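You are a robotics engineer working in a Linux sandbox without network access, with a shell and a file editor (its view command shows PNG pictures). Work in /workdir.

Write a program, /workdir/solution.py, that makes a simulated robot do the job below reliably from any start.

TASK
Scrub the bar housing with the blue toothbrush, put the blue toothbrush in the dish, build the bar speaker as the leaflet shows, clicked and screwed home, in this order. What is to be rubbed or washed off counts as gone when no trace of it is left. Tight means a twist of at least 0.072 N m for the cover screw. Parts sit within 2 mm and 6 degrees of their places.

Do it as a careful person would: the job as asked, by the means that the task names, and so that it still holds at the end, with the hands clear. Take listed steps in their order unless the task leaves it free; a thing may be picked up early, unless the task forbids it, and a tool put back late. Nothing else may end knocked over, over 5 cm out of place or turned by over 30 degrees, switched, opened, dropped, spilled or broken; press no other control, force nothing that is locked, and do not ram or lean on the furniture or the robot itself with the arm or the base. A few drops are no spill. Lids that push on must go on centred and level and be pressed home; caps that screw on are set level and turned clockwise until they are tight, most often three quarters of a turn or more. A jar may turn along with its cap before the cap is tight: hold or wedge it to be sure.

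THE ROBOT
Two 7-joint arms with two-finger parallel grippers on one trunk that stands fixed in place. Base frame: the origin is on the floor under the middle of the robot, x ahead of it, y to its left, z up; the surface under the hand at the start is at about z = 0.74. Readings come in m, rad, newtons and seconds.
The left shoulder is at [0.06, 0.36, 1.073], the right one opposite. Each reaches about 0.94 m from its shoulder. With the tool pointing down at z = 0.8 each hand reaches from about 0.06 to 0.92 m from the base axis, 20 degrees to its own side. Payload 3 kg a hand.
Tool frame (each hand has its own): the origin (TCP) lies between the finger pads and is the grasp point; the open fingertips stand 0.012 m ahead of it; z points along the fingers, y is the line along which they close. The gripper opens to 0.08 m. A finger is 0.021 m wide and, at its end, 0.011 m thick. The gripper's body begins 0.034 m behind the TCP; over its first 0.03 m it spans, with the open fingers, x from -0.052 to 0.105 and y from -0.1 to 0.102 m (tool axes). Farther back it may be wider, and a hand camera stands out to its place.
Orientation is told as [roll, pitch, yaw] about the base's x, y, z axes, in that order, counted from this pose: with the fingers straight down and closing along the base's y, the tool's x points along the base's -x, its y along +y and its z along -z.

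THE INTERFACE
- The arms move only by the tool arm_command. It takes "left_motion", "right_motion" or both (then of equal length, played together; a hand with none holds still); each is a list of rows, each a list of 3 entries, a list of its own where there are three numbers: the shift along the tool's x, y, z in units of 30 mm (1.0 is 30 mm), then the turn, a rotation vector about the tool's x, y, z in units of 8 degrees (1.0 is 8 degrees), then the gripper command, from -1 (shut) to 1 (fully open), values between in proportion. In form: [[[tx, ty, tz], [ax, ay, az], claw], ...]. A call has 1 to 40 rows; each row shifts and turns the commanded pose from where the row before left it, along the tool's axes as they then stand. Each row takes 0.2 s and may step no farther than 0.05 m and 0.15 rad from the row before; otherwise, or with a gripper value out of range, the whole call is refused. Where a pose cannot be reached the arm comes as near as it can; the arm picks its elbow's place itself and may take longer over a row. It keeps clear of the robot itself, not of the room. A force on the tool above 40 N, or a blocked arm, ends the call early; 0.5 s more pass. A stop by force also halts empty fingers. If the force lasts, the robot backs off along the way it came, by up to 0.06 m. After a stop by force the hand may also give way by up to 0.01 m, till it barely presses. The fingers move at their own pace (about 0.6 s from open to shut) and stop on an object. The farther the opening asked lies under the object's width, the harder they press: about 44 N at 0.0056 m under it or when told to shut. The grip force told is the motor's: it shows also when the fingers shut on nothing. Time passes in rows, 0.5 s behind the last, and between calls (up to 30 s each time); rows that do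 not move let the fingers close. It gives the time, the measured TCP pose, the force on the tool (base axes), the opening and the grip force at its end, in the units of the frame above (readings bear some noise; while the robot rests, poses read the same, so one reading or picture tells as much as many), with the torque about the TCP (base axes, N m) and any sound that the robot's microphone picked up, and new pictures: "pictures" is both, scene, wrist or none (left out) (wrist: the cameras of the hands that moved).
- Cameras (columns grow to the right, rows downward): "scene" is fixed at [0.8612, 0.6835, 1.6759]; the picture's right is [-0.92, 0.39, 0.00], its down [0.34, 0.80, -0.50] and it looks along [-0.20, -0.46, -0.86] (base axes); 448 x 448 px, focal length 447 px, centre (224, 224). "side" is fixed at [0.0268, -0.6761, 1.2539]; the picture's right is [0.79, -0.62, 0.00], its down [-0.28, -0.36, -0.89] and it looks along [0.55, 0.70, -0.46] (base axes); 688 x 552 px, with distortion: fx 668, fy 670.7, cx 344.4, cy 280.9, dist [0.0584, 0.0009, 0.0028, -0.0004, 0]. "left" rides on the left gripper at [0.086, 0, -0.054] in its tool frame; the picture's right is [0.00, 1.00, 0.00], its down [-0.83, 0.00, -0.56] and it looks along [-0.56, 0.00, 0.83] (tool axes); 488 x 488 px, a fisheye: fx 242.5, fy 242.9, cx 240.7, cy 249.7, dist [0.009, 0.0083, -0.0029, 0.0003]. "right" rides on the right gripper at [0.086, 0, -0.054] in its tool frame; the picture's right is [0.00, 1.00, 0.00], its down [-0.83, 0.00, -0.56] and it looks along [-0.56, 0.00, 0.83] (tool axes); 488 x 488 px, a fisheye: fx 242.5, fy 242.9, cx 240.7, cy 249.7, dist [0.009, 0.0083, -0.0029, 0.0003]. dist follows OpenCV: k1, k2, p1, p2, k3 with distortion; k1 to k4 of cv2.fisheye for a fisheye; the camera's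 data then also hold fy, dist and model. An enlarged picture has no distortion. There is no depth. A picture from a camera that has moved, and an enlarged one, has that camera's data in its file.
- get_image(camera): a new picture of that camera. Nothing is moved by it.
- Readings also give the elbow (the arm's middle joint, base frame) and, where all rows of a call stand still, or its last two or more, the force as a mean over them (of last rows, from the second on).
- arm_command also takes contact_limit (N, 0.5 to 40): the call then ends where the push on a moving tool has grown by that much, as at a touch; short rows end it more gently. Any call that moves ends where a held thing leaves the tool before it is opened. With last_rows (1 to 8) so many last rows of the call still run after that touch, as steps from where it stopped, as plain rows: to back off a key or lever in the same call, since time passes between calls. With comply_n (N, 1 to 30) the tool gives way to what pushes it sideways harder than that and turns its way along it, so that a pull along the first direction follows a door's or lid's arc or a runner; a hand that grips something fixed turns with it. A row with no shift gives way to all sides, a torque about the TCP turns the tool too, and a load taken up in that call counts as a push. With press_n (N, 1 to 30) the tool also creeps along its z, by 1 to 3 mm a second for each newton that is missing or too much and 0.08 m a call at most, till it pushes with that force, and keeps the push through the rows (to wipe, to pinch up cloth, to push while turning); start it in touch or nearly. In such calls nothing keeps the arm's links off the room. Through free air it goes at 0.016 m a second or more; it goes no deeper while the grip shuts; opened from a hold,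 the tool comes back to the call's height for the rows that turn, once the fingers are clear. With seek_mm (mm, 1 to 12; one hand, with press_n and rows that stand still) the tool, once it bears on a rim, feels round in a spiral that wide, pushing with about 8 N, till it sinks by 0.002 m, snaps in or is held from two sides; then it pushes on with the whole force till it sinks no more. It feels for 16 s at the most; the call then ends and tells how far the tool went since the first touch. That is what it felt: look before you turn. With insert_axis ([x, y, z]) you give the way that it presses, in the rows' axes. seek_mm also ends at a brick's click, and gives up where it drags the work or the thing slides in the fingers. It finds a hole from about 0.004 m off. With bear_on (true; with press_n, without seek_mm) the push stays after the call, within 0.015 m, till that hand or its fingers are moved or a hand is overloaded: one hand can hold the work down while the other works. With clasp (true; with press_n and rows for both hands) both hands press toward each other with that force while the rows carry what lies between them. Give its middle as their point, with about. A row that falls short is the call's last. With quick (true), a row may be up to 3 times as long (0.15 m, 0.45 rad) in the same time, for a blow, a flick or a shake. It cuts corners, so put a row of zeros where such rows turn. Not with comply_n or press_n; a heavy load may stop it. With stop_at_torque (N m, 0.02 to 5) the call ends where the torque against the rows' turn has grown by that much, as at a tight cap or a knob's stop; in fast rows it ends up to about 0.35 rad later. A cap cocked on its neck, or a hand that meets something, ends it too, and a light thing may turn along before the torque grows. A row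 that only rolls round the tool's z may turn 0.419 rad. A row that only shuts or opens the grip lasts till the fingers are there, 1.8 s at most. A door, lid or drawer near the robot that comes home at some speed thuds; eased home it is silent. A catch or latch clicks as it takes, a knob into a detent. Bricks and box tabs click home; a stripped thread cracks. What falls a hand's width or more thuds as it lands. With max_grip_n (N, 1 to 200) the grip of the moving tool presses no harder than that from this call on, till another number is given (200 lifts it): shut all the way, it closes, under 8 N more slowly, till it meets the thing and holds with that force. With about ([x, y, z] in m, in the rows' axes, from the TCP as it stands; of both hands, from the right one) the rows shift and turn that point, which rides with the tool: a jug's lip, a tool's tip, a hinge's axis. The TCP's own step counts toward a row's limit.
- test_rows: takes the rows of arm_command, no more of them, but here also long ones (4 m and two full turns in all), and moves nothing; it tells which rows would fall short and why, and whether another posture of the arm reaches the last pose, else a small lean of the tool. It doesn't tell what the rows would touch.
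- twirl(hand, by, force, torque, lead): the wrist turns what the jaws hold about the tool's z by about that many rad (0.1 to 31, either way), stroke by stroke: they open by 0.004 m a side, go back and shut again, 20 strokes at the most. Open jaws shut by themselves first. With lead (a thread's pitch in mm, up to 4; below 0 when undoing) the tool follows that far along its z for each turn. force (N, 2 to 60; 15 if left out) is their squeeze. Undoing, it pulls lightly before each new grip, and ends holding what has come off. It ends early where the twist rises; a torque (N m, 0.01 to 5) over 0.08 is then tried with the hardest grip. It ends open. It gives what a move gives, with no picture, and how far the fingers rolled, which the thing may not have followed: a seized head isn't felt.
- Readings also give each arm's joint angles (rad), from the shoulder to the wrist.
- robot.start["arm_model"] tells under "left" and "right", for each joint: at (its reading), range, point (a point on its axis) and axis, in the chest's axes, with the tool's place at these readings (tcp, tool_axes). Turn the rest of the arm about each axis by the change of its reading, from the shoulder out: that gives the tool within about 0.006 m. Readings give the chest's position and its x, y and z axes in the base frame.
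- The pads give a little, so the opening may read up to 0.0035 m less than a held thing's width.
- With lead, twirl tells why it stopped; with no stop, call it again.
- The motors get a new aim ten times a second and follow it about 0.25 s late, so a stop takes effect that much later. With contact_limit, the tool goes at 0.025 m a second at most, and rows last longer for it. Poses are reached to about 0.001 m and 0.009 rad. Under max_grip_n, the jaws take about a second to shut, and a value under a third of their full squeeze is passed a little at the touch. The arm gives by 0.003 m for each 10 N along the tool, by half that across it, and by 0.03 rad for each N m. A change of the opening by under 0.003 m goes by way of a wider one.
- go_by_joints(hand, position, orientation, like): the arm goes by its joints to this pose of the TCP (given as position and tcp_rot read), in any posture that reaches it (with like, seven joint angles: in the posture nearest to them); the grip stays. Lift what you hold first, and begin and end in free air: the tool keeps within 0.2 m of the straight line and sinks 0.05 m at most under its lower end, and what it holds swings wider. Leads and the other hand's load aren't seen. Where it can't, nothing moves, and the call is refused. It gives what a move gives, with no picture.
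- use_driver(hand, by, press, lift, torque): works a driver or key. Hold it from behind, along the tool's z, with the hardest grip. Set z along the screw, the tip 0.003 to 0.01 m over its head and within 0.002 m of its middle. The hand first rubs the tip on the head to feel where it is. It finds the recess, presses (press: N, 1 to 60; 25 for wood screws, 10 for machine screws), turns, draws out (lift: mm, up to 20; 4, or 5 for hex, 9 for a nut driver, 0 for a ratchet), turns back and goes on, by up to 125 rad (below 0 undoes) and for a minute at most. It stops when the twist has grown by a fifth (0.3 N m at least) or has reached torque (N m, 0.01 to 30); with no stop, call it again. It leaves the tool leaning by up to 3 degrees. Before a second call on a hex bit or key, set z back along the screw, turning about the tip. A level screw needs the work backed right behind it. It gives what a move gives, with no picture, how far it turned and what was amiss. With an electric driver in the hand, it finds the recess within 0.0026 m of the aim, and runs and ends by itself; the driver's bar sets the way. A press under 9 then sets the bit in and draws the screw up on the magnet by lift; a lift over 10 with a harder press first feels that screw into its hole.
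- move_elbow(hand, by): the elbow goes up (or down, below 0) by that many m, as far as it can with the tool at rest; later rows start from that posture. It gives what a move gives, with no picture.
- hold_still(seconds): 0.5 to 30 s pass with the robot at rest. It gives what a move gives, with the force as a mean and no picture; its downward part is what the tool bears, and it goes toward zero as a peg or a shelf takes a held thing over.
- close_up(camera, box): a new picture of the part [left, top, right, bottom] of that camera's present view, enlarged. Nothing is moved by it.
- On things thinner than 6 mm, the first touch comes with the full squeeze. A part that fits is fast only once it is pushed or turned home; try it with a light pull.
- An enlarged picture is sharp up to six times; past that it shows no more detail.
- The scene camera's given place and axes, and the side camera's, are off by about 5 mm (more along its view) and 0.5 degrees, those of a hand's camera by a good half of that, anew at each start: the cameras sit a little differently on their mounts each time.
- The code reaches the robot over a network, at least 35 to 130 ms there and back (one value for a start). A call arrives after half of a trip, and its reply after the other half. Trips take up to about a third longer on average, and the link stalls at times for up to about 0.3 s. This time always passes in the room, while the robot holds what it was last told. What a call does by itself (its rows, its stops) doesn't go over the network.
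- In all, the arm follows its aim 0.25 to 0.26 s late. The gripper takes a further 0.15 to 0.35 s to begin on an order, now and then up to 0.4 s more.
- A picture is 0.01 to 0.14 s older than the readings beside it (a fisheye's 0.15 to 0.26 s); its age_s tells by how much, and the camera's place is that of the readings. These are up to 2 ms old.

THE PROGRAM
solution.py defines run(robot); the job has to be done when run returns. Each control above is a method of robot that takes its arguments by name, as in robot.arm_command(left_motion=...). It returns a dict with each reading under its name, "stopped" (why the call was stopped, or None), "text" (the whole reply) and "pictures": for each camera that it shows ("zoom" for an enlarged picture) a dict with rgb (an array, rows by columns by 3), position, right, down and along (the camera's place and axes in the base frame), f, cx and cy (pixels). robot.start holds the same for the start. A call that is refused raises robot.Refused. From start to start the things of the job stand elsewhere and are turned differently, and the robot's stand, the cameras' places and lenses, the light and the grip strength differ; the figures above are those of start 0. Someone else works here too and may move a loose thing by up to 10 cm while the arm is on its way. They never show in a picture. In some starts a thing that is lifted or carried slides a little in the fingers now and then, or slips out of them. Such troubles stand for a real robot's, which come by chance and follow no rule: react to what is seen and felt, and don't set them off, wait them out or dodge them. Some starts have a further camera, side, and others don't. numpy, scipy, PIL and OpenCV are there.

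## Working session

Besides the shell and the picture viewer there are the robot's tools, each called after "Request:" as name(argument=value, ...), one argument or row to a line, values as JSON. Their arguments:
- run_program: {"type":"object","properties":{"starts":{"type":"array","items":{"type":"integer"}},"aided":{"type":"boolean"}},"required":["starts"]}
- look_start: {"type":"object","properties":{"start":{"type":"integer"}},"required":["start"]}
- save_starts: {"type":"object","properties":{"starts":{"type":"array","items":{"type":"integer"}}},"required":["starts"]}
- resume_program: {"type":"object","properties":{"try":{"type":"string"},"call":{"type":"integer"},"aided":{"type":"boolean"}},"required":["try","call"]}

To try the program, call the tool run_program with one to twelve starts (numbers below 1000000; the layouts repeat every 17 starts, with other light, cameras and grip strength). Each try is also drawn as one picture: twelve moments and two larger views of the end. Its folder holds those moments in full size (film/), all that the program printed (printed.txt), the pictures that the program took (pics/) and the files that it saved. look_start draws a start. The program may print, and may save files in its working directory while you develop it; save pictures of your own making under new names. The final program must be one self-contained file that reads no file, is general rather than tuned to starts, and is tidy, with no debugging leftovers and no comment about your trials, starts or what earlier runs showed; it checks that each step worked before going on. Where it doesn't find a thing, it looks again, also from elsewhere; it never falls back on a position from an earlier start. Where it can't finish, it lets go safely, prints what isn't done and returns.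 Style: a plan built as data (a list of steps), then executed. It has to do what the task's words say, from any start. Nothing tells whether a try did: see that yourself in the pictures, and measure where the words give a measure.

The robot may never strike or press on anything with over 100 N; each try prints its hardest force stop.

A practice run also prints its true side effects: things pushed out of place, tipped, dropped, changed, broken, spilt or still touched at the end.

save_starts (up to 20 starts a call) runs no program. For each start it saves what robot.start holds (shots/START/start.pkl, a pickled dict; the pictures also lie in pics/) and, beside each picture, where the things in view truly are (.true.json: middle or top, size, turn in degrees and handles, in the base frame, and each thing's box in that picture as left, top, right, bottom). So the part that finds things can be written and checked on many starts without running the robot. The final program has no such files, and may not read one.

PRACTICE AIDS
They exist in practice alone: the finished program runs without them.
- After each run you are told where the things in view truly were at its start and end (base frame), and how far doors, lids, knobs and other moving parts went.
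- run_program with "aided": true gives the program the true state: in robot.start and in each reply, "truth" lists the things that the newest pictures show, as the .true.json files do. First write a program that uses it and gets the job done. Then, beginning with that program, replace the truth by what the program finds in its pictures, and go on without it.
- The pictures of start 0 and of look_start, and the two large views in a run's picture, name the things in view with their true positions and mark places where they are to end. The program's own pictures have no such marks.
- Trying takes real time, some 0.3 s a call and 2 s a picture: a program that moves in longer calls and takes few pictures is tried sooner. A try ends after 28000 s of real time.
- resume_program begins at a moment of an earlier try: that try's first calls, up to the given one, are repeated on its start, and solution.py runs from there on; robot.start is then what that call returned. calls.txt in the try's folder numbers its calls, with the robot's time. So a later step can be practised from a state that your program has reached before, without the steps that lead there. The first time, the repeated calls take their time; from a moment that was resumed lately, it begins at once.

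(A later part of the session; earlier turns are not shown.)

```bash
cd /workdir/runs; show(){ awk -v a=$2 -v b=$3 '$1>=a && $1<=b' 069_start$1/log.txt | grep -v "hol r\|hol l\|pic v" | cut -c1-${4:-250}; }; echo == 36; show 36 171 212 170; echo == 37; show 37 296 325 170
```

```text
== 36
 171  434 1124   fit housing [563.8 -30.3   0.   -0.    0.   -0. ] d [-0.2 -0.3 -0.  -0.   0.  -0. ] e0.62 c0.73 o1.00 n10982  v036 v037
 171  434 1125   fit battery [563.7  26.3  12.7  -0.2   0.4 179.8] d [-0.1  0.7  0.2  0.2 -0.4 -0.1] e0.75 c0.93 o1.00 n1145  v036 v037
 171  434 1125   sits True [-0.1  0.7  0.2  0.2 -0.4 -0.1] clicked False
 171  434 1125 STEP 5 fit the gasket
 172  440 1131    . arm r 21 [ 509.8 -611.8  312.9] [0.  0.2 0. ] F [0.  0.1 0.6] o24.1 q-8,-5,-21 
 173  443 1133    . arm l 9 [585.8 360.3 101.2] [ 0.2 24.1  0.1] F [-0.6 -0.1 -0.5] o15.3 q-8,29,8 
 175  445 1137   search gasket | [530.4 360.7   9.6   0.2   0.1   0. ] e0.65 c0.98 q0.60 v038
 175  445 1139   grasp gasket left [ -0.    0.   12.8   0.   -0.  -60. ] open 68 cost 0.1
 176  447 1140    . arm l 1 [585.7 360.5 101.3] [ 0.1 24.1  0.1] F [-0.5  0.4  0.7] o67.9 q-8,29,8 
 177  450 1143    . arm l 9 [531.1 361.5  61.1] [ -0.2   0.  -60. ] F [-0.8  0.7  0.2] o67.9 q-18,20,16 
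 179  451 1146   fit gasket [530.2 360.6  10.4  -0.    0.1  -0. ] d [-0.1 -0.2  0.8 -0.2  0.   0. ] e0.59 c0.92 o0.93 n4246  v038 v039
 180  453 1147    . arm l 1 [530.1 360.   52.7] [ -0.3   0.  -59.9] F [ 0.4 -0.1  0. ] o67.9 q-17,21,15 
 181  454 1149    . arm l 6 conta=4 [530.2 359.8  22.8] [ -0.3   0.  -59.9] F [ 0.  -1.3 -0.2] o67.9 q-15,26,12 
 182  456 1150    . arm l 1 [530.2 359.8  22.9] [ -0.2   0.  -59.9] F [-0.5  0.1  0.2] o56.5 q-15,26,12 
 184  461 1156    . arm l 13 [565.3  86.8  65.5] [ -0.3  -0.1 -89.8] F [-0.8  0.9  0. ] o56.5 q4,32,23 
 185  462 1157    . arm l 2 conta=6 [564.1  86.5  59.1] [ -0.2  -0.1 -89.7] F [0.2 0.1 0.2] o56.5 q5,33,23 
 187  463 1160   fit gasket [563.7  86.3  46.7   0.1   1.9 -29.8] d [-0.2 -0.8  0.2  1.1  1.3 -0.1] e0.61 c0.89 o1.00 n1475  v040
 187  463 1160   fit housing [563.4 -30.9   0.   -0.    0.   -0.1] d [-0.4 -0.5  0.   0.  -0.  -0. ] e0.53 c0.97 o1.00 n3875  v040
 188  465 1162    . arm l 2 [563.5  87.4  58.8] [  0.9  -1.2 -89.7] F [-0.6  0.4  0.5] o56.5 q4,33,23 
 189  467 1165    . arm l 7 conta=3 [562.4  87.8  39.6] [  0.9  -1.1 -89.7] F [ 0.5 -0.6 -0.6] o56.5 q5,35,21 
 190  468 1166    . arm l 9 conta=3 [562.   89.1  35.7] [  0.9  -1.2 -89.7] F [ 0.   0.1 -0.4] o56.5 q6,35,21 TOUCH
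 192  471 1168    . arm l 1 [562.2  88.1  35.5] [  0.9  -1.1 -89.7] F [ 0.6  0.4 -0.1] o59.6 q6,36,21 
 193  472 1169    . arm l 2 [561.9  87.7  87.9] [  1.1  -1.2 -89.8] F [-0.2  0.6  0.2] o59.6 q2,29,25 
 194  473 1170    . arm l 3 [564.6  73.1  97.6] [  0.2 -10.8 -89.9] F [ 0.  -1.   0.4] o59.6 q-6,30,33 
 195  474 1171    . go_ l 0 [564.3  72.9  98.1] [  0.5 -11.  -90.2] F [ 0.4  0.  -0.2] o59.6 q10,26,19 
 198  478 1176    . arm l 7 [564.3  32.1  76.3] [ -0.3  24.3 -89.5] F [-0.2  0.1 -0.1] o59.6 q37,38,1 
 200  480 1180   fit housing [563.7 -30.    0.   -0.    0.    0. ] d [0.3 0.9 0.  0.  0.  0.1] e0.62 c0.85 o1.00 n8891  v041 v042
 200  480 1181   fit gasket [562.9  89.2  17.5   2.5   8.4 -29.8] d [-0.7  1.2  5.   6.4  6.  -0. ] e0.70 c0.96 o0.80 n3630  v041 v042
 201  484 1185    . arm l 14 [577.5  90.4  97.6] [ -0.1 -10.8  11.1] F [ 0.3 -0.1 -0.4] o59.6 q44,26,-15 
 204  488 1189    . arm l 7 [618.7  98.2  74.4] [ 0.2 24.3 10.8] F [-0.6  0.7 -0.2] o59.6 q23,43,-2 
 206  490 1193   fit housing [564.  -29.8   0.   -0.    0.    0.1] d [0.3 0.2 0.  0.  0.  0.1] e0.60 c0.86 o1.00 n9038  v043 v044
 206  490 1194   fit gasket [563.1  89.4  17.1   1.7   8.3 -29.8] d [-0.7  1.2  4.7  5.7  6.4 -0. ] e0.71 c0.74 o0.80 n3635  v043 v044
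 206  490 1194   sits False [-0.7  1.2  4.7  5.7  6.4 -0. ] clicked False
 206  490 1194 SETBACK the gasket does not sit in its place
 206  490 1197   grasp gasket left none
 206  490 1199   grasp gasket right none
 207  499 1205    . arm l 14 [538.6 502.3 151.7] [ 0.3 23.9 60.2] F [-0.5  0.6  0.4] o59.6 q-1,18,-21 
 209  500 1212   grasp gasket left none
 209  500 1213   grasp gasket right none
 210  506 1217    . arm l 9 [510.2 610.9 313.4] [0.2 0.3 0.1] F [-0.6  0.   0.5] o59.6 q-5,-5,-24 
 211  508 1219    . arm r 10 [ 757.9 -323.1  287.9] [-0.2 -5.5  0.1] F [-0.5 -0.3 -0.8] o24.1 q8,26,-6 
== 37
 296  720 1616    . arm l 7 conta=4 [529.5 270.9  23.8] [  0.   -0.2 -59.7] F [-0.1 -0.2  0.2] o67.4 q15,26,-3 
 297  721 1617    . arm l 1 [529.  269.7  24. ] [  0.   -0.2 -59.7] F [-0.2  0.6  0.7] o67.4 q15,26,-3 
 298  723 1619    . arm l 1 [529.  269.7  23.8] [  0.   -0.2 -59.8] F [ 1.  -0.4 -0.6] o56.8 q15,26,-3 
 300  729 1627    . arm l 17 [ 561.9 -149.8   68.5] [  0.   -0.1 -89.9] F [-0.4 -0.9  0.3] o56.8 q41,49,5 
 301  730 1629    . arm l 3 conta=6 [ 565.6 -145.    57.5] [  0.    0.  -89.8] F [-0.6 -0.1  1. ] o56.8 q41,50,5 
 303  732 1633   fit gasket [ 565.5 -147.9   44.1   -0.     2.3  -29.7] d [-0.2 -1.5  0.2  1.1  2.1 -0. ] e0.62 c0.95 o1.00 n1565  v062
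 303  732 1633   fit housing [563.8 -29.   -0.    0.   -0.   -0.1] d [ 0.2 -0.   0.  -0.   0.  -0.1] e0.56 c0.87 o1.00 n3092  v062
 304  733 1635    . arm l 2 [ 564.6 -141.7   57.6] [  2.2  -1.1 -89.9] F [-0.3  0.8  0.2] o56.8 q41,48,5 
 305  735 1638    . arm l 7 conta=3 [ 564.6 -142.    39.1] [  2.2  -1.  -89.9] F [-0.8 -0.4  2. ] o56.8 q41,51,5 
 306  736 1641    . arm l 9 conta=3 [ 564.9 -142.1   37.1] [  2.1  -1.1 -89.9] F [ 0.1 -0.4 -0.1] o56.8 q41,51,5 TOUCH
 308  739 1645    . arm l 1 [ 565.  -142.1   37.2] [  2.1  -1.1 -89.9] F [-0.1  0.9  1.1] o59.9 q41,51,5 
 309  740 1647    . arm l 2 [ 566.4 -143.    87.2] [  2.1  -1.1 -89.9] F [ 0.9  0.  -0.3] o59.9 q41,45,5 
 310  741 1648    . arm l 3 [ 562.7 -160.6  100.8] [  0.3 -10.9 -89.8] F [ 0.1 -0.1  1.1] o59.9 q35,44,11 
 313  745 1653    . arm l 7 [ 534.2 -195.6   75.3] [   0.    24.2 -119.6] F [ 0.5 -0.5  0.3] o59.9 q54,58,1 
 315  747 1657   fit housing [563.4 -28.9  -0.    0.   -0.    0. ] d [-0.4  0.1  0.  -0.   0.   0.1] e0.59 c0.83 o1.00 n7651  v063 v064
 315  747 1657   fit gasket [ 565.2 -142.1   20.3   11.5    8.   -29.2] d [ 1.7  4.9  7.9 13.9  1.2 -0. ] e0.54 c0.93 o0.80 n3817  v063 v064
 316  751 1661    . arm l 14 [ 577.  -152.1  100.2] [ -0.2 -11.  -20.1] F [-0.2  0.  -0.5] o59.9 q53,44,-9 
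 319  757 1668    . arm l 17 [ 608.1 -110.8   75.1] [-0.3 23.9 39.8] F [-0.1 -0.2  0.1] o59.9 q38,54,-3 
 321  759 1672   fit housing [564.  -28.7  -0.    0.   -0.   -0.1] d [ 0.6  0.2  0.  -0.   0.  -0.1] e0.60 c0.80 o1.00 n7877  v065 v066
 321  759 1673   fit gasket [ 565.5 -142.1   22.1   15.5   11.1  -28.5] d [ 1.6  4.6  9.7 18.9  2.1 -0. ] e0.68 c0.98 o0.80 n3887  v065 v066
 321  759 1673   sits False [ 1.6  4.6  9.7 18.9  2.1 -0. ] clicked False
 321  759 1673 SETBACK the gasket does not sit in its place
 321  759 1678   grasp gasket right [ -3.7   3.7  12.    0.   10.  135. ] open 63 cost 22.0
 321  759 1681   grasp gasket left [ -3.7   3.7  12.    0.  -10.  -45. ] open 63 cost 21.7
 322  768 1688    . arm l 1 [ 608.1 -110.8   75.1] [-0.3 23.9 39.7] F [-0.2  0.7  0.5] o62.8 q38,54,-3 
 323  772 1692    . arm l 16 [ 564.2 -142.4   74.1] [  3.    8.9 -75.5] F [-0.2  0.7  0.4] o62.8 q45,51,1 
 325  774 1696   fit gasket [ 565.4 -142.1   22.4   15.2   11.4  -28.8] d [-0.  -0.1  0.3 -0.1  0.4 -0.2] e0.65 c0.89 o0.88 n6084  v066 v065 v067
```

```bash
cd /workdir/runs; showa(){ awk -v a=$2 -v b=$3 '$1>=a && $1<=b' 069_start$1/log.txt | grep -v "pic v" | cut -c1-${4:-250}; }; show(){ showa "$@" | grep -v "hol r\|hol l"; }; grep -n "^ *30[0-4]\b" 069_start37/calls.txt | cut -c1-400; sed -n 1,216p ../src/2_things.py
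```

```text
300:300 728.8 s arm_command
301:301 730.0 s arm_command
302:302 731.6 s hold_still
303:303 731.6 s close_up
304:304 733.0 s arm_command
# ---------------------------------------------------------------------------------------------------------------------
# The things. Each stands upright on z = 0 of its frame, turned as it belongs in the housing, whose length is along y.

# Ranges of red and blue against green and of brightness, as logarithms, with the mat's own taken off.
COLOURS = {
    "mat": [(-0.04, 0.05), (-0.04, 0.04), (-1.3, 0.5)],
    "tan": [(0.27, 0.44), (-0.54, -0.28), (-1.2, 0.3)],
    "dark": [(0.09, 0.25), (-0.16, -0.04), (-3.0, -0.55)],
    "grey": [(0.11, 0.18), (-0.12, -0.06), (-1.0, 0.05)],
    "white": [(0.10, 0.20), (-0.22, -0.09), (-0.4, 0.9)],
    "steel": [(0.07, 0.19), (-0.17, -0.04), (-1.0, 0.9)],
    "red": [(0.5, 1.7), (-0.35, 0.0), (-2.2, 0.2)],
    "green": [(-0.7, 0.0), (-0.66, -0.2), (-1.7, 0.2)],
    "purple": [(0.24, 0.7), (0.18, 0.8), (-1.5, 0.3)],
    "blue": [(-0.7, -0.03), (0.14, 0.8), (-1.7, 0.2)],
    "yellow": [(0.3, 0.5), (-1.5, -0.75), (-1.4, 0.2)],
    "brass": [(0.17, 0.42), (-0.62, -0.2), (-1.4, 0.8)],
}
SIGNS = (-1, 1)
QUARTERS = list(product(SIGNS, SIGNS))
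ALONG_X, ALONG_Y, ANY_YAW = (90, 270), (0, 180), tuple(range(0, 360, 15))
SKEWS = (0, 12, -12, 24, -24, 36, -36)


@dataclass(eq=False)
class Grip:
    """How the pads take a thing from above: over which points, with which yaws, and how far down, best first."""
    tops: tuple
    width: float
    yaws: tuple
    bites: tuple
    tilts: tuple = (0, 10, -10, 20, -20, 30, -30, 38, -38, 45, -45, 51, -51)
    force: float = 200
    skews: tuple = (0,)  # errors of yaw that the pads put right by turning the thing
    lying: np.ndarray = field(default_factory=pose)  # how the thing is turned for all this


@dataclass(eq=False)
class Kind:
    name: str
    shape: Shape
    turns: int = 1  # how many times in a full turn about its z it is the same; 24 stands for round
    grips: tuple = ()  # the best first
    rests: tuple = (pose(),)  # the ways in which it may lie
    least: float = 0.3  # the quality that a fit must have
    swing: float = None  # the most that it is turned, if only one of its ways round counts
    lookalikes: tuple = ()  # yaws at which it looks nearly the same


@dataclass(eq=False)
class Body:
    kind: Kind
    pose: np.ndarray
    views: tuple = ()  # the pictures that showed it where it now is

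    @property
    def shape(self):
        return self.kind.shape

    @property
    def middle(self):
        return carried(self.pose, self.shape.middle)

    @property
    def corners(self):
        return carried(self.pose, self.shape.corners)

    def gap(self, points):
        return self.shape.gap(carried(inv(self.pose), points))

    def hides(self, points, eye):
        back = inv(self.pose)
        return self.shape.hides(carried(back, points), carried(back, eye))


SCREW_PLACES = [(-38.5 * i, -181 * j) for i, j in QUARTERS]  # the easiest for the right arm last
BOARD_PINS = [(0, -29), (-19, 29), (19, 29)]
NEST_PLATE, FLOOR, RIM = 7.2, 12.5, 35.0


def housing_shape():
    pieces = [block((47.8, 199.7), (9, FLOOR), "dark", lined=False), line(oblong((45.4, 197.3), FLOOR)),
              line(oblong((47.8, 199.7), RIM)), line(oblong((45.4, 197.3), RIM)),
              drum(20.7, (FLOOR, 19), "dark"), *(line(circle(radius, 19)) for radius in (18.7, 12.4, 10.5))]
    for side in SIGNS:
        pieces += [block((1.2, 199.7), (9, RIM), "dark", (46.6 * side, 0), lined=False),
                   block((47.8, 1.2), (9, RIM), "dark", (0, 198.5 * side), lined=False),
                   drum(7.5, (FLOOR, 22.5), "dark", (0, 181 * side), 6.7), line(circle(5.45, 22.5, (0, 181 * side))),
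                   block((1.25, 12), (11, 21), "dark", (34.15 * side, 56))]
    for i, j in QUARTERS:
        post = (0, 118 * j + 36 * i)
        rib = [circle(radius, 24.4, span=(25, 65)) * (i, j, 1) for radius in (31.1, 33)]
        pieces += [drum(4.9, (11, 30.8), "dark", post), drum(2.45, (30.8, 39), "dark", post),
                   block((5.85, 1.25), (11, 21), "dark", (29.55 * i, 56 + 13.3 * j))]
        for seat in (np.array([0, 118 * side, 0]) for side in SIGNS):
            pieces += [Solid(np.vstack([*rib, *(arc * (1, 1, 0.5) for arc in rib)]) + seat, "dark", lined=False),
                       line(np.vstack([rib[0], rib[1][::-1], rib[0][:1]]) + seat)]
    for at in SCREW_PLACES:
        pieces += [drum(5.45, (11, RIM), "dark", at), line(circle(2.65, RIM, at))]
    for at in BOARD_PINS:
        pieces += [drum(3.3, (11, 25.6), "dark", at), drum(1.55, (25.6, 31.2), "dark", at)]
    return Shape(*pieces)


def driver_shape():
    window = np.vstack([circle(25.15, 8.5, span=(-25, 25)), circle(19.6, 10.6, span=(-25, 25))[::-1]])
    windows = [carried(pose(yaw=yaw), window) for yaw in (0, 90, 180, 270)]
    return Shape(drum(28.95, (2.95, 3.15), "white"), drum(24.9, (0, 8.2), "steel", lined=False),
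                 drum(25, (8.2, 10.4), "steel", top_radius=19.3, lined=False),
                 *(Solid(np.vstack([corners, corners - 0.2 * UP]), "dark") for corners in windows),
                 drum(17.95, (10.4, 16.3), "steel", lined=False), drum(17.95, (16.3, 23.6), "dark", lined=False),
                 drum(16.65, (23.6, 25.85), "white"), block((1.2, 9.2), (10.8, 16.85), "white", (22.8, 0)))


def brush_shape():
    """The brush lies along y with its head at -y and its bristles down; its axis is at z = 12."""
    profile = [(-62, 2.7, 2.3), (-42, 2.7, 2.4), (-20, 4.2, 3.5), (2, 6.4, 5.4), (16, 6.3, 5.4), (28, 5.6, 4.6),
               (58, 6.6, 5.6), (78, 6.3, 5.4), (88, 4.8, 4.0), (95.5, 1.5, 1.2)]
    rings = [circle(1, 0)[:, [0, 2, 1]] * (wide, 0, high) + (0, y, 12) for y, wide, high in profile]
    head = [(side * x, y, z) for side in SIGNS for z in (9.6, 14.2)
            for x, y in [(2.7, -61), (6.2, -69), (6.2, -89.5), (3.7, -93.5)]]
    return Shape(*(Solid(np.vstack(pair), "blue" if k in (3, 6) else "white", lined=False)
                   for k, pair in enumerate(zip(rings, rings[1:]))),
                 Solid(head, "white"), block((5, 11.5), (0, 9.6), "steel", (0, -80)))


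def electric_driver_shape():
    """The bit's tip is at z = 0."""
    arm = [(5.1, 1.15), (1.15, 1.15), (1.15, 5.1)]
    cross = [(i * x, j * y, 220) for i, j in [(1, 1), (-1, 1), (-1, -1), (1, -1)] for x, y in arm[::i * j]]
    panel = oblong((13.2, 36.6), 0, (0, 152.6))[:, [0, 2, 1]]
    return Shape(pillow((20.65, 20.65), (112, 220), 5, "blue"), line(cross + cross[:1]),
                 *(line(panel + (0, 20.7 * side, 0), (0, side, 0)) for side in SIGNS),
                 Solid(np.vstack([circle(14.2, 112), circle(14.2, 93), circle(7, 86)]), "dark"),
                 Solid(np.vstack([circle(3.3, 86), circle(3.3, 7), circle(0.8, 0)]), lined=False),
                 block((9, 4), (98.2, 106.2), "red", (-22, 0)))


HOUSING = Kind("housing", housing_shape(), least=0.2)
NEST = Kind("nest", Shape(
    block((67.8, 221.8), (0, 7.2), "tan"), *(block((8, 149.7), (7.2, 21.4), "tan", (57.7 * side, 0)) for side in SIGNS),
    *(block((29.7, 9), (7.2, 21.4), "tan", (0, 210.9 * side)) for side in SIGNS),
    *(drum(3.5, (7.2, 8.6), "steel", (52 * i, 210 * j)) for i, j in QUARTERS)))
FULL_NEST = Kind("housing in its nest", Shape(
    *NEST.shape.solids, block((47.8, 199.7), (7.2, RIM), "dark", lined=False), line(oblong((47.8, 199.7), RIM))), 2)
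BATTERY = Kind("battery", Shape(pillow((31.8, 11), (0, 18), 3, "purple")), 2,
               [Grip([(x, 0, 15) for x in (0, 16, -16, 22, -22)], 22, ALONG_Y, (8, 6, 4), skews=SKEWS),
                Grip([(0, 0, 15)], 63.6, ALONG_X, (8, 6, 4))])
GASKET = Kind("gasket", Shape(
    *(Solid(np.vstack([circle(radius, z, span=(start, start + 20)) for radius in (23.9, 29) for z in (0, 5)]), "grey",
            lined=False) for start in range(0, 360, 20)),
    *(line(circle(radius, z)) for radius in (23.5, 29) for z in (0, 5))), 24, [Grip([(0, 0, 5)], 58, ANY_YAW, (4.2,))])
DRIVER = Kind("driver", driver_shape(), 1, [Grip([(0, 0, 22.8)], 36, ANY_YAW, (8, 6))], lookalikes=(0, 90, 180, 270))
BOARD = Kind("main board", Shape(
    block((25, 35), (0, 1.6), "green"), block((8, 9.75), (1.6, 14.8), "steel", (-9.1, 10)),
    block((5.1, 9.55), (1.6, 9), "white", (11, -8)), line(oblong((2.05, 6.6), 9, (11, -8))),
    *(line(circle(radius, 1.6, at)) for at in BOARD_PINS for radius in (2, 3.15))), 1,
    [Grip([(-9.1, 13, 14.8), (-9.1, 10, 14.8)], 16, ALONG_X, (9, 6.5, 4.5)),
     Grip([(-9.1, 10, 14.8)], 19.5, ALONG_Y, (9, 6.5, 4.5))])
PLUG = Kind("blue plug", Shape(block((5.95, 10.95), (6, 19.4), "blue"), block((1.8, 6), (0, 6), "brass"),
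                               block((3.9, 7), (19.4, 19.6), None)), 2,
            [Grip([(0, 0, 19.4)], 22, ALONG_Y, (10, 7), skews=SKEWS[:5]),
             Grip([(0, 0, 19.4)], 12, ALONG_X, (10, 7), skews=SKEWS[:5]),
             Grip([(0, 0, 17.8)], 22, ALONG_Y, (0.8,), tilts=(62, -62)),  # by a corner, to right it if it lies
             Grip([(9.7, 0, 6)], 19.4, ALONG_X, (10, 8), skews=SKEWS[:5], lying=pose(pitch=90))],
            rests=(pose(), pose(pitch=90), pose(roll=90)), least=0.38)
CLAMP = Kind("clamp", Shape(block((7.9, 43), (13.8, 21.8), "white"),
                            *(drum(6.1, (0, 13.8), "steel", (0, 36 * side)) for side in SIGNS)), 2,
             [Grip([(0, y, 21.8) for y in (0, 15, -15)], 16, ALONG_X, (7, 5), skews=SKEWS)])
TUBE = Kind("bass tube", Shape(drum(11.45, (0, 31), "red"), line(circle(9.5, 31))), 24,
            [Grip([(0, 0, 31)], 23, ANY_YAW, (12, 8))], rests=(pose(), pose(roll=90)))
COVER = Kind("cover", Shape(
    block((47.9, 200), (4.3, 6.7), "dark"), block((27.85, 200), (6.7, 27.3), "dark"),
    block((15, 30), (27.3, 27.4), "white"), block((45, 197), (0, 4.3), None, lined=False),
    *(line(circle(3.4, 6.7, at)) for at in SCREW_PLACES), *(line(circle(4.4, 27.3, (0, 181 * side))) for side in SIGNS),
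    *(line(oblong((17, 1.28), 27.3, (0, side * y))) for side in SIGNS for y in range(75, 146, 7))), 1,
    [Grip([(0, 0, 27.3)], 55.7, ALONG_X, (15, 11))], swing=90)
FOOT = Kind("rubber foot", Shape(
    Solid(np.vstack([circle(8.9, 5.9), circle(8.9, 13.9), circle(7.95, 15.1)]), "grey"),
    Solid(np.vstack([circle(3.9, 5.9), circle(3.9, 0.8), circle(2.8, 0)]), "grey")), 24,
    [Grip([(0, 0, 14.5)], 18, ANY_YAW, (7.5, 5.5, 3.5))], rests=(pose(), pose(roll=90), pose(roll=44)))
SCREW = Kind("screw", Shape(Solid(np.vstack([circle(4.45, 9.7), circle(4.45, 12.7), circle(3.6, 13.8)]), "steel"),
                            drum(2.45, (0, 9.7), "steel"), line(circle(2.9, 13.8))), 24,
             [Grip([(0, 0, 13.8)], 9, ANY_YAW, (5, 3.8), force=20),
              Grip([(0, -7, 3.5)], 14.5, ALONG_Y, (5,), force=20, lying=pose(roll=79))], rests=(pose(), pose(roll=79)))
BRUSH = Kind("toothbrush", brush_shape(), 1, [Grip([(0, 30, 16)], 12.5, (270,), (13,), tilts=(-12,)),
                                              Grip([(0, 30, 16)], 12.5, (270,), (13, 10), tilts=(-4, 4)),
                                              Grip([(0, y, 16) for y in (15, 0, 30, 45, 60)], 12, ALONG_X,
                                                   (10, 8, 6.5), tilts=(0, 8, -8, 16, -16))])
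DISH = Kind("dish", Shape(
    block((32, 117), (0, 4), "white", corner=11, lined=False), line(oblong((35, 120), 16, corner=14)),
    *(block((2, 106), (0, 16), "white", (33 * side, 0), lined=False) for side in SIGNS),
    *(block((21, 2), (0, 16), "white", (0, 118 * side), lined=False) for side in SIGNS),
    *(Solid(np.vstack([circle(14, z, (21, 106), span=(0, 90)) for z in (0, 16)]) * (i, j, 1), "white", lined=False)
      for i, j in QUARTERS)), 2)
ELECTRIC_DRIVER = Kind("electric driver", electric_driver_shape(), 1,
                       [Grip([(0, 0, 220)], 41.3, ALONG_X, (41,), tilts=(0,))])
TOOL_BLOCK = Kind("tool block", Shape(block((35, 95), (0, 70), "tan"),
                                      *(line(circle(4.8, 70, (0, 42 * side))) for side in SIGNS)), 2, least=0.18)
DRIVER_HOLE = (0, 42, 6)  # where the electric driver's tip rests in the block
HAND_DRIVER = Kind("hand driver", Shape(Solid(np.vstack([circle(11, 84), circle(16, 175), circle(11, 191)]), "yellow"),
                                        drum(3.3, (0, 84), None)), 24)
LEAFLET = Kind("leaflet", Shape(Solid([(x, 210 * side, z) for side in SIGNS
                                       for x, z in [(0, 0), (150, 287), (150, 286), (0.5, 0)]], "white")),
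               least=0.2, swing=25)

PALM = Kind("palm", Shape(block((22, 103), (-112, -34), None), block((12, 16), (-80, -42), None, at=(-39, 0))))
FINGER = Kind("finger", Shape(
    block((9, 6), (-5.5, 12), None, at=(0, 6)),
    Solid([(x, y, z) for x in (-10.5, 10.5) for y, z in [(0, -5.5), (13, -5.5), (25, -21), (25, -34), (4, -34)]])))
MOUNT = frame((86, 0, -54), np.array([[0, 1, 0], [-0.8268, 0, -0.5625], [-0.5625, 0, 0.8268]]).T)
MOUNT_SPREAD = (2, 2, 4, 0.3, 0.3, 0.3)


def hand_bodies(tool, opening):
    return [Body(PALM, tool), *(Body(FINGER, tool @ pose(yaw=yaw) @ pose(y=opening / 2)) for yaw in (0, 180))]
```

```bash
cd /workdir/runs; showa(){ awk -v a=$2 -v b=$3 '$1>=a && $1<=b' 069_start$1/log.txt | grep -v "pic v" | cut -c1-${4:-250}; }; show(){ showa "$@" | grep -v "hol r\|hol l"; }; echo == 79; show 79 128 156 170;  show 79 645 678 170; echo == 49; show 49 231 265 170
```

```text
== 79
 128  346 1029   fit housing [613.8  20.9  -0.    0.   -0.   -0.2] d [-1.1  1.1  0.  -0.  -0.  -0.2] e0.62 c0.91 o1.00 n9219  v028 v029
 128  346 1030   dirt 0
 128  346 1030 STEP 3 put the toothbrush in the dish
 129  353 1039    . arm r 28 [819.2 -49.3 196.9] [  0.1  24.1 164.9] F [ 0.   0.1 -0.4] o79.7 q10,52,22 
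 131  355 1043   search dish | [874.7 -65.   -0.   -0.   -0.   -0. ] e0.87 c0.98 q0.86 v030
 132  361 1051    . arm r 22 [ 507.  -612.5  313.8] [ 0.1  0.  -0.2] F [-0.3  0.  -0.9] o79.7 q-33,-5,3 
 133  366 1056    . arm l 21 [858.3 -21.3  69.3] [ 31.8 -11.  -96.3] F [ 0.3 -0.6  0.2] o12.4 q23,77,6 
 134  367 1057    . arm l 1 conta=6 [856.8 -21.5  66.4] [ 31.8 -11.  -96.2] F [-0.6 -0.4 -0.2] o12.4 q23,77,6 
 136  368 1061   fit toothbrush [861.2 -53.1  57.9  -9.5 -25.9  -0.4] d [-0.5 -0.2  1.1 -1.7 -0.1 -1.4] e0.68 c0.78 o1.00 n635  v031
 136  368 1061   fit dish [874.6 -65.   -0.   -0.   -0.    0. ] d [-0.1 -0.  -0.  -0.   0.   0. ] e0.87 c0.95 o1.00 n220  v031
 137  370 1062    . arm l 1 conta=2 [856.1 -22.1  63.2] [ 31.6  -9.4 -95.2] F [ 0.1  0.1 -0.6] o12.4 q24,78,4 
 139  372 1064    . arm l 1 [856.  -22.3  63.3] [ 31.6  -9.4 -94.7] F [ 0.  -0.7 -0.2] o15.3 q24,78,4 
 140  373 1066    . arm l 2 [854.4 -22.9 115.3] [ 31.5  -9.4 -94.7] F [ 0.7  0.  -0.5] o15.3 q24,69,4 
 141  378 1070    . arm l 21 [510.7 610.1 314.2] [0.2 0.3 0.4] F [-0.6  0.7  0. ] o15.3 q-15,-5,-14 
 142  383 1074    . arm r 22 [821.  -51.8 197.9] [  0.   23.9 164.7] F [ 0.7 -0.1 -0.6] o79.7 q9,53,24 
 144  385 1077   search dish | [874.6 -65.4  -0.   -0.    0.   -0. ] e0.86 c0.97 q0.85 v032
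 144  385 1078 SETBACK the toothbrush is not in the dish
 145  387 1079    . arm r 2 [821.4 -50.4 197.7] [  0.   23.9 164.6] F [0.5 0.1 0. ] o79.7 q9,53,24 
 147  388 1082   search dish | [874.4 -65.1  -0.   -0.    0.   -0. ] e0.86 c0.97 q0.85 v033
 148  391 1085    . arm r 3 [821. -48. 234.] [  0.   23.9 164.6] F [ 0.4 -0.4 -0.5] o79.7 q9,51,25 
 151  396 1091    . arm r 17 [ 807.  -131.7  223.1] [ -0.1 -16.1  44.8] F [0.2 0.6 0.7] o79.7 q2,43,19 
 154  401 1100    . arm r 9 [784.1 -40.1 220.6] [  0.1 -15.9 -15.3] F [0.  0.2 0.4] o79.7 q27,45,-1 
 156  402 1108   fit toothbrush [954.7  27.6  -4.7   0.7   0.1  -1.8] d [   2.4    1.2   -1.7   -0.1    1.1 -179.2] e0.53 c0.78 o1.00 n790  v034 v035 v036
 156  402 1110   fit toothbrush [963.4  27.4  -0.5   1.2 -47.7  -2.6] d [  8.7  -0.2   4.2  -1.4 -47.8  -0.6] e0.58 c0.79 o1.00 n740  v034 v035 v036
 156  402 1111   grasp toothbrush left none
 156  402 1111   grasp toothbrush right none
 156  402 1111 SETBACK neither hand can take the toothbrush as it has fallen
 645 1422 2662    . arm l 1 [820.1 491.   27.4] [   0.1    0.2 -101.2] F [-0.5 -1.  -0.8] o25.9 q-20,67,17 
 646 1423 2663    . arm l 1 [820.1 491.   27.3] [   0.1    0.2 -101.2] F [0.4 0.6 0.7] o14.9 q-20,67,17 
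 648 1428 2668    . arm l 15 [611.8 136.3  87.1] [  0.    0.1 -90. ] F [-1.   0.2 -0.2] o14.9 q0,32,22 
 649 1429 2669    . arm l 3 conta=6 [614.4 137.7  72.9] [  0.    0.1 -90. ] F [-0.8 -0.6 -0.5] o14.9 q1,34,21 
 651 1431 2673   fit clamp [ 614.5  137.    45.7    0.3   -0.1 -180. ] d [ 0.  -0.2  0.1 -0.2  0.   0.1] e0.67 c0.72 o1.00 n560  v134
 651 1431 2673   fit housing [614.7  18.4  -0.    0.   -0.    0.4] d [ 0.7 -0.5  0.   0.  -0.   0.2] e0.61 c0.85 o1.00 n2915  v134
 652 1432 2675    . arm l 2 [614.6 136.5  72.7] [  0.    0.1 -90. ] F [-0.5 -0.4 -0.2] o14.9 q1,34,21 
 653 1433 2676    . arm l 2 conta=3 [613.7 136.5  68.1] [  0.    0.1 -90. ] F [0.6 0.1 0. ] o14.9 q1,34,21 
 654 1434 2678    . arm l 7 conta=3 [614.3 136.6  64.4] [ -0.1   0.1 -90. ] F [-0.9 -0.1 -0.1] o14.9 q1,35,20 TOUCH
 655 1437 2683    . arm l 8 press=6 [613.9 136.3  58. ] [  0.    0.2 -90. ] F [-2.1  1.8  6.4] o14.9 q1,35,20  heard: snap
 657 1438 2687    . arm l 1 [613.7 136.7  58. ] [  0.1   0.1 -90. ] F [ 0.1 -1.8  0.3] o14.9 q1,35,20 
 658 1440 2689    . arm l 1 [613.8 136.7  58. ] [  0.1   0.1 -89.5] F [ 0.5 -0.4  0.1] o18.3 q1,35,20  heard: pop
 659 1441 2690    . arm l 2 [613.9 136.8 109.2] [  0.    0.5 -89.6] F [-0.2 -0.7  0.3] o18.3 q-0,29,23 
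 660 1442 2691    . arm l 3 [613.9 122.2 125.2] [  0.  -10.7 -89.4] F [0.  0.  0.3] o18.3 q-9,29,31 
 661 1443 2692    . go_ l 0 [613.8 121.9 125.3] [ -0.1 -10.5 -89.4] F [-0.3 -0.4 -0.2] o18.3 q7,26,15 
 664 1447 2698    . arm l 7 [614.5  79.7 103. ] [  0.1  23.8 -89.3] F [-0.1  1.  -0.1] o18.3 q32,37,-1 
 666 1449 2702   fit housing [614.3  19.2  -0.    0.   -0.    0.4] d [-0.4  0.8 -0.  -0.   0.  -0. ] e0.66 c0.88 o1.00 n9275  v135 v136
 666 1449 2703   fit clamp [ 613.6  137.2   31.3    0.4   -0.1 -179.7] d [ 0.   0.   0.4 -0.4  0.1 -0.1] e0.77 c0.98 o1.00 n1330  v135 v136
 666 1449 2703   sits True [ 0.   0.   0.4 -0.4  0.1 -0.1] clicked False
 666 1449 2703 SETBACK the clamp does not sit in its place
 666 1449 2703   grasp clamp left [  0.   -0.   26.8   0.   -0.  102. ] open 32 cost 4.6
 667 1452 2706    . arm l 1 [614.4  79.7 102.9] [  0.1  23.8 -89.3] F [-0.7  0.1 -0.3] o32.0 q32,37,-1 
 668 1454 2707    . arm l 6 [615.  137.6  97.6] [  0.3  -0.7 -77.5] F [-1.3 -0.3 -0.5] o32.0 q17,28,5 
 670 1455 2711   fit clamp [ 613.7  137.4   31.6    0.1    0.1 -179.7] d [ 0.1  0.2  0.4  0.3 -0.1 -0. ] e0.74 c0.98 o0.93 n2480  v136 v135 v137
 671 1457 2713    . arm l 1 [613.5 137.   87.2] [  0.2  -0.6 -77.5] F [ 0.4 -0.4  0.2] o32.0 q17,29,5 
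 672 1458 2714    . arm l 6 conta=4 [612.7 136.3  57.4] [  0.2  -0.1 -77.5] F [-0.9  0.4 -0.2] o32.0 q18,33,4 
 673 1459 2715    . arm l 1 [612.3 137.3  58.6] [  0.2  -0.2 -77.5] F [ 0.2  0.4 -0.1] o32.0 q17,33,4 
 674 1460 2717    . arm l 1 [613.2 137.4  59. ] [  0.3  -0.2 -78.3] F [ 2.4  0.4 -0.5] o18.8 q17,33,5 
 676 1463 2721    . arm l 1 [612.6 137.1  58.1] [  0.2  -0.3 -77.5] F [ 0.2 -0.2  0.3] o32.0 q17,33,4 
 677 1464 2722    . arm l 1 [612.2 137.2  89.7] [  0.2  -0.3 -77.5] F [-0.6  0.2  0.6] o32.0 q17,29,5 
 677 1464 2722 SETBACK the fingers missed the clamp
 678 1466 2724    . arm l 5 [641.6  89.6 127.5] [  0.1  23.8 -59.8] F [-0.6  0.8 -0.1] o32.0 q30,42,-3 
== 49
 231  533 1251   fit housing [563.  -30.4  -0.    0.   -0.    0.2] d [-0.3 -0.1  0.  -0.   0.   0.2] e0.55 c0.81 o1.00 n7639  v047 v048
 231  533 1252   fit gasket [ 563.5 -148.5   12.5    0.1    0.1  -29.8] d [ 0.1 -0.   0.1  0.1  0.   0. ] e0.62 c0.89 o1.00 n3450  v047 v048
 231  533 1252   sits True [ 0.1 -0.   0.1  0.1  0.   0. ] clicked False
 231  533 1252 STEP 7 fit the main board
 232  540 1258    . arm l 26 [508.6 612.  314.7] [0.1 0.2 0.1] F [ 0.2  0.1 -0.5] o59.8 q10,-6,-38 
 233  542 1260    . go_ l 0 [508.6 612.1 314.6] [0.2 0.2 0. ] F [-0.4 -0.2  0.5] o59.8 q-25,-5,-5 
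 234  546 1263    . arm r 16 [ 704.4 -249.9  100.5] [ 0.3 23.9 90.4] F [ 0.1 -0.4  0.4] o66.2 q16,39,-2 
 236  548 1267   search main board | [ 703.4 -306.6    7.9   -1.   -15.9 -174.9] e0.80 c0.90 q0.65 v049
 236  548 1268   grasp main board right none
 236  548 1268   grasp main board left none
 237  554 1272    . arm r 16 [ 575.7 -594.1  149.1] [ 0.1 24.   0.2] F [-0.2 -0.1 -0.1] o66.2 q-4,30,-20 
 239  556 1278   grasp main board right none
 239  556 1278   grasp main board left none
 240  560 1282    . arm r 10 [ 761.9 -311.4  290.9] [  0.   -5.9 -60.2] F [-0.5  0.6 -0.6] o66.2 q22,30,-21 
 243  565 1288    . arm r 13 [ 760.1 -329.5  290.1] [ 0.2 -6.1 30.3] F [ 0.4 -0.3 -0.1] o66.2 q5,26,-4 
 245  566 1292   fit tool block [ 769.7 -365.1   -0.     0.     0.    -0.2] d [-0.1  0.3  0.  -0.   0.  -0.1] e0.45 c0.95 o1.00 n1680  v051 v052
 245  566 1293   fit electric driver [ 770.1 -322.5    6.    -0.    -0.3   -0.1] d [ 0.3  0.6  0.  -0.  -0.4  0.1] e0.76 c0.85 o1.00 n1790  v051 v052
 245  566 1293   grasp electric driver right [  0.   0. 191.   0.  -0.  90.] open 51 cost 2.4
 246  569 1295    . arm r 1 [ 760.1 -329.5  290.1] [ 0.2 -6.  30.2] F [ 0.  -0.2 -0.5] o50.9 q5,26,-4 
 247  571 1297    . arm r 9 [ 768.5 -323.1  254. ] [-0.4 -0.3 90.2] F [-0.4 -0.2  0.3] o50.9 q-1,32,5 
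 248  573 1298    . arm r 4 conta=6 [ 769.5 -322.4  238.2] [-0.4 -0.3 90.1] F [ 0.5 -0.9 -0.2] o50.9 q1,34,2 
 250  574 1303   fit electric driver [ 770.1 -322.5    6.5   -0.1   -0.5   -0.6] d [ 0.   0.   0.4 -0.1 -0.1 -0.5] e0.74 c0.77 o0.88 n2988  v051 v052 v053
 251  576 1305    . arm r 1 [ 768.6 -322.8  227.4] [-0.7  0.1 89.6] F [-0.1 -0.3  0.1] o50.9 q1,34,2 
 252  578 1307    . arm r 6 conta=4 [ 769.2 -321.7  196.9] [-0.7  0.1 89.6] F [ 0.  -1.  -0.2] o50.9 q1,36,2 
 253  580 1309    . arm r 1 [ 769.2 -321.8  197.1] [-0.7  0.1 89.6] F [ 0.8  0.4 -0.4] o41.9 q1,36,2 
 254  581 1312   grasp main board right none
 254  581 1312   grasp main board left none
 255  586 1323    . arm r 8 [ 769.8 -321.9  276. ] [ 0.2 -0.1 90.1] F [-0.2  0.1 -2.4] o41.9 q1,32,3 
 256  587 1325    . arm r 2 conta=6 [ 770.6 -322.7  266.6] [ 0.2 -0.1 90.1] F [ 0.9  0.3 -3.2] o41.9 q1,33,3 
 258  589 1330   fit electric driver [ 768.8 -322.7   76.3    0.2    0.5   -0. ] d [-1.1  0.3 -0.1  0.2  0.3 -0.2] e0.77 c0.63 o1.00 n1198  v054
 258  589 1330   fit tool block [ 769.7 -364.7   -0.     0.     0.    -0.1] d [0.  0.4 0.  0.  0.  0.1] e0.80 c0.96 o1.00 n740  v054
 259  590 1332    . arm r 2 [ 770.1 -321.8  266.7] [-0.1  0.4 90.1] F [ 0.1  0.1 -3.2] o41.9 q1,32,3 
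 260  591 1334    . arm r 2 conta=3 [ 770.8 -321.1  263.1] [-0.1  0.4 90.1] F [-0.2  0.3 -3.9] o41.9 q1,33,3 
 261  599 1346    . arm r 35 conta=3 [ 770.5 -321.5  197.1] [-0.3  0.1 90.1] F [-0.4  0.2 -2.7] o41.9 q1,36,3 TOUCH
 262  601 1350    . arm r 8 press=3 [ 770.6 -321.5  197. ] [-0.2  0.1 90. ] F [-0.2  0.1  0.6] o41.9 q1,36,3 
 264  603 1352    . arm r 1 [ 771.2 -321.4  196. ] [-0.2  0.1 90. ] F [ 0.9 -0.3  0.1] o63.9 q1,37,3 
 265  604 1353    . arm r 2 [ 771.4 -320.6  248.7] [-0.2  0.1 90.1] F [-0.7  1.1 -0.1] o63.9 q1,33,3 
 265  604 1353 UNFIT
```

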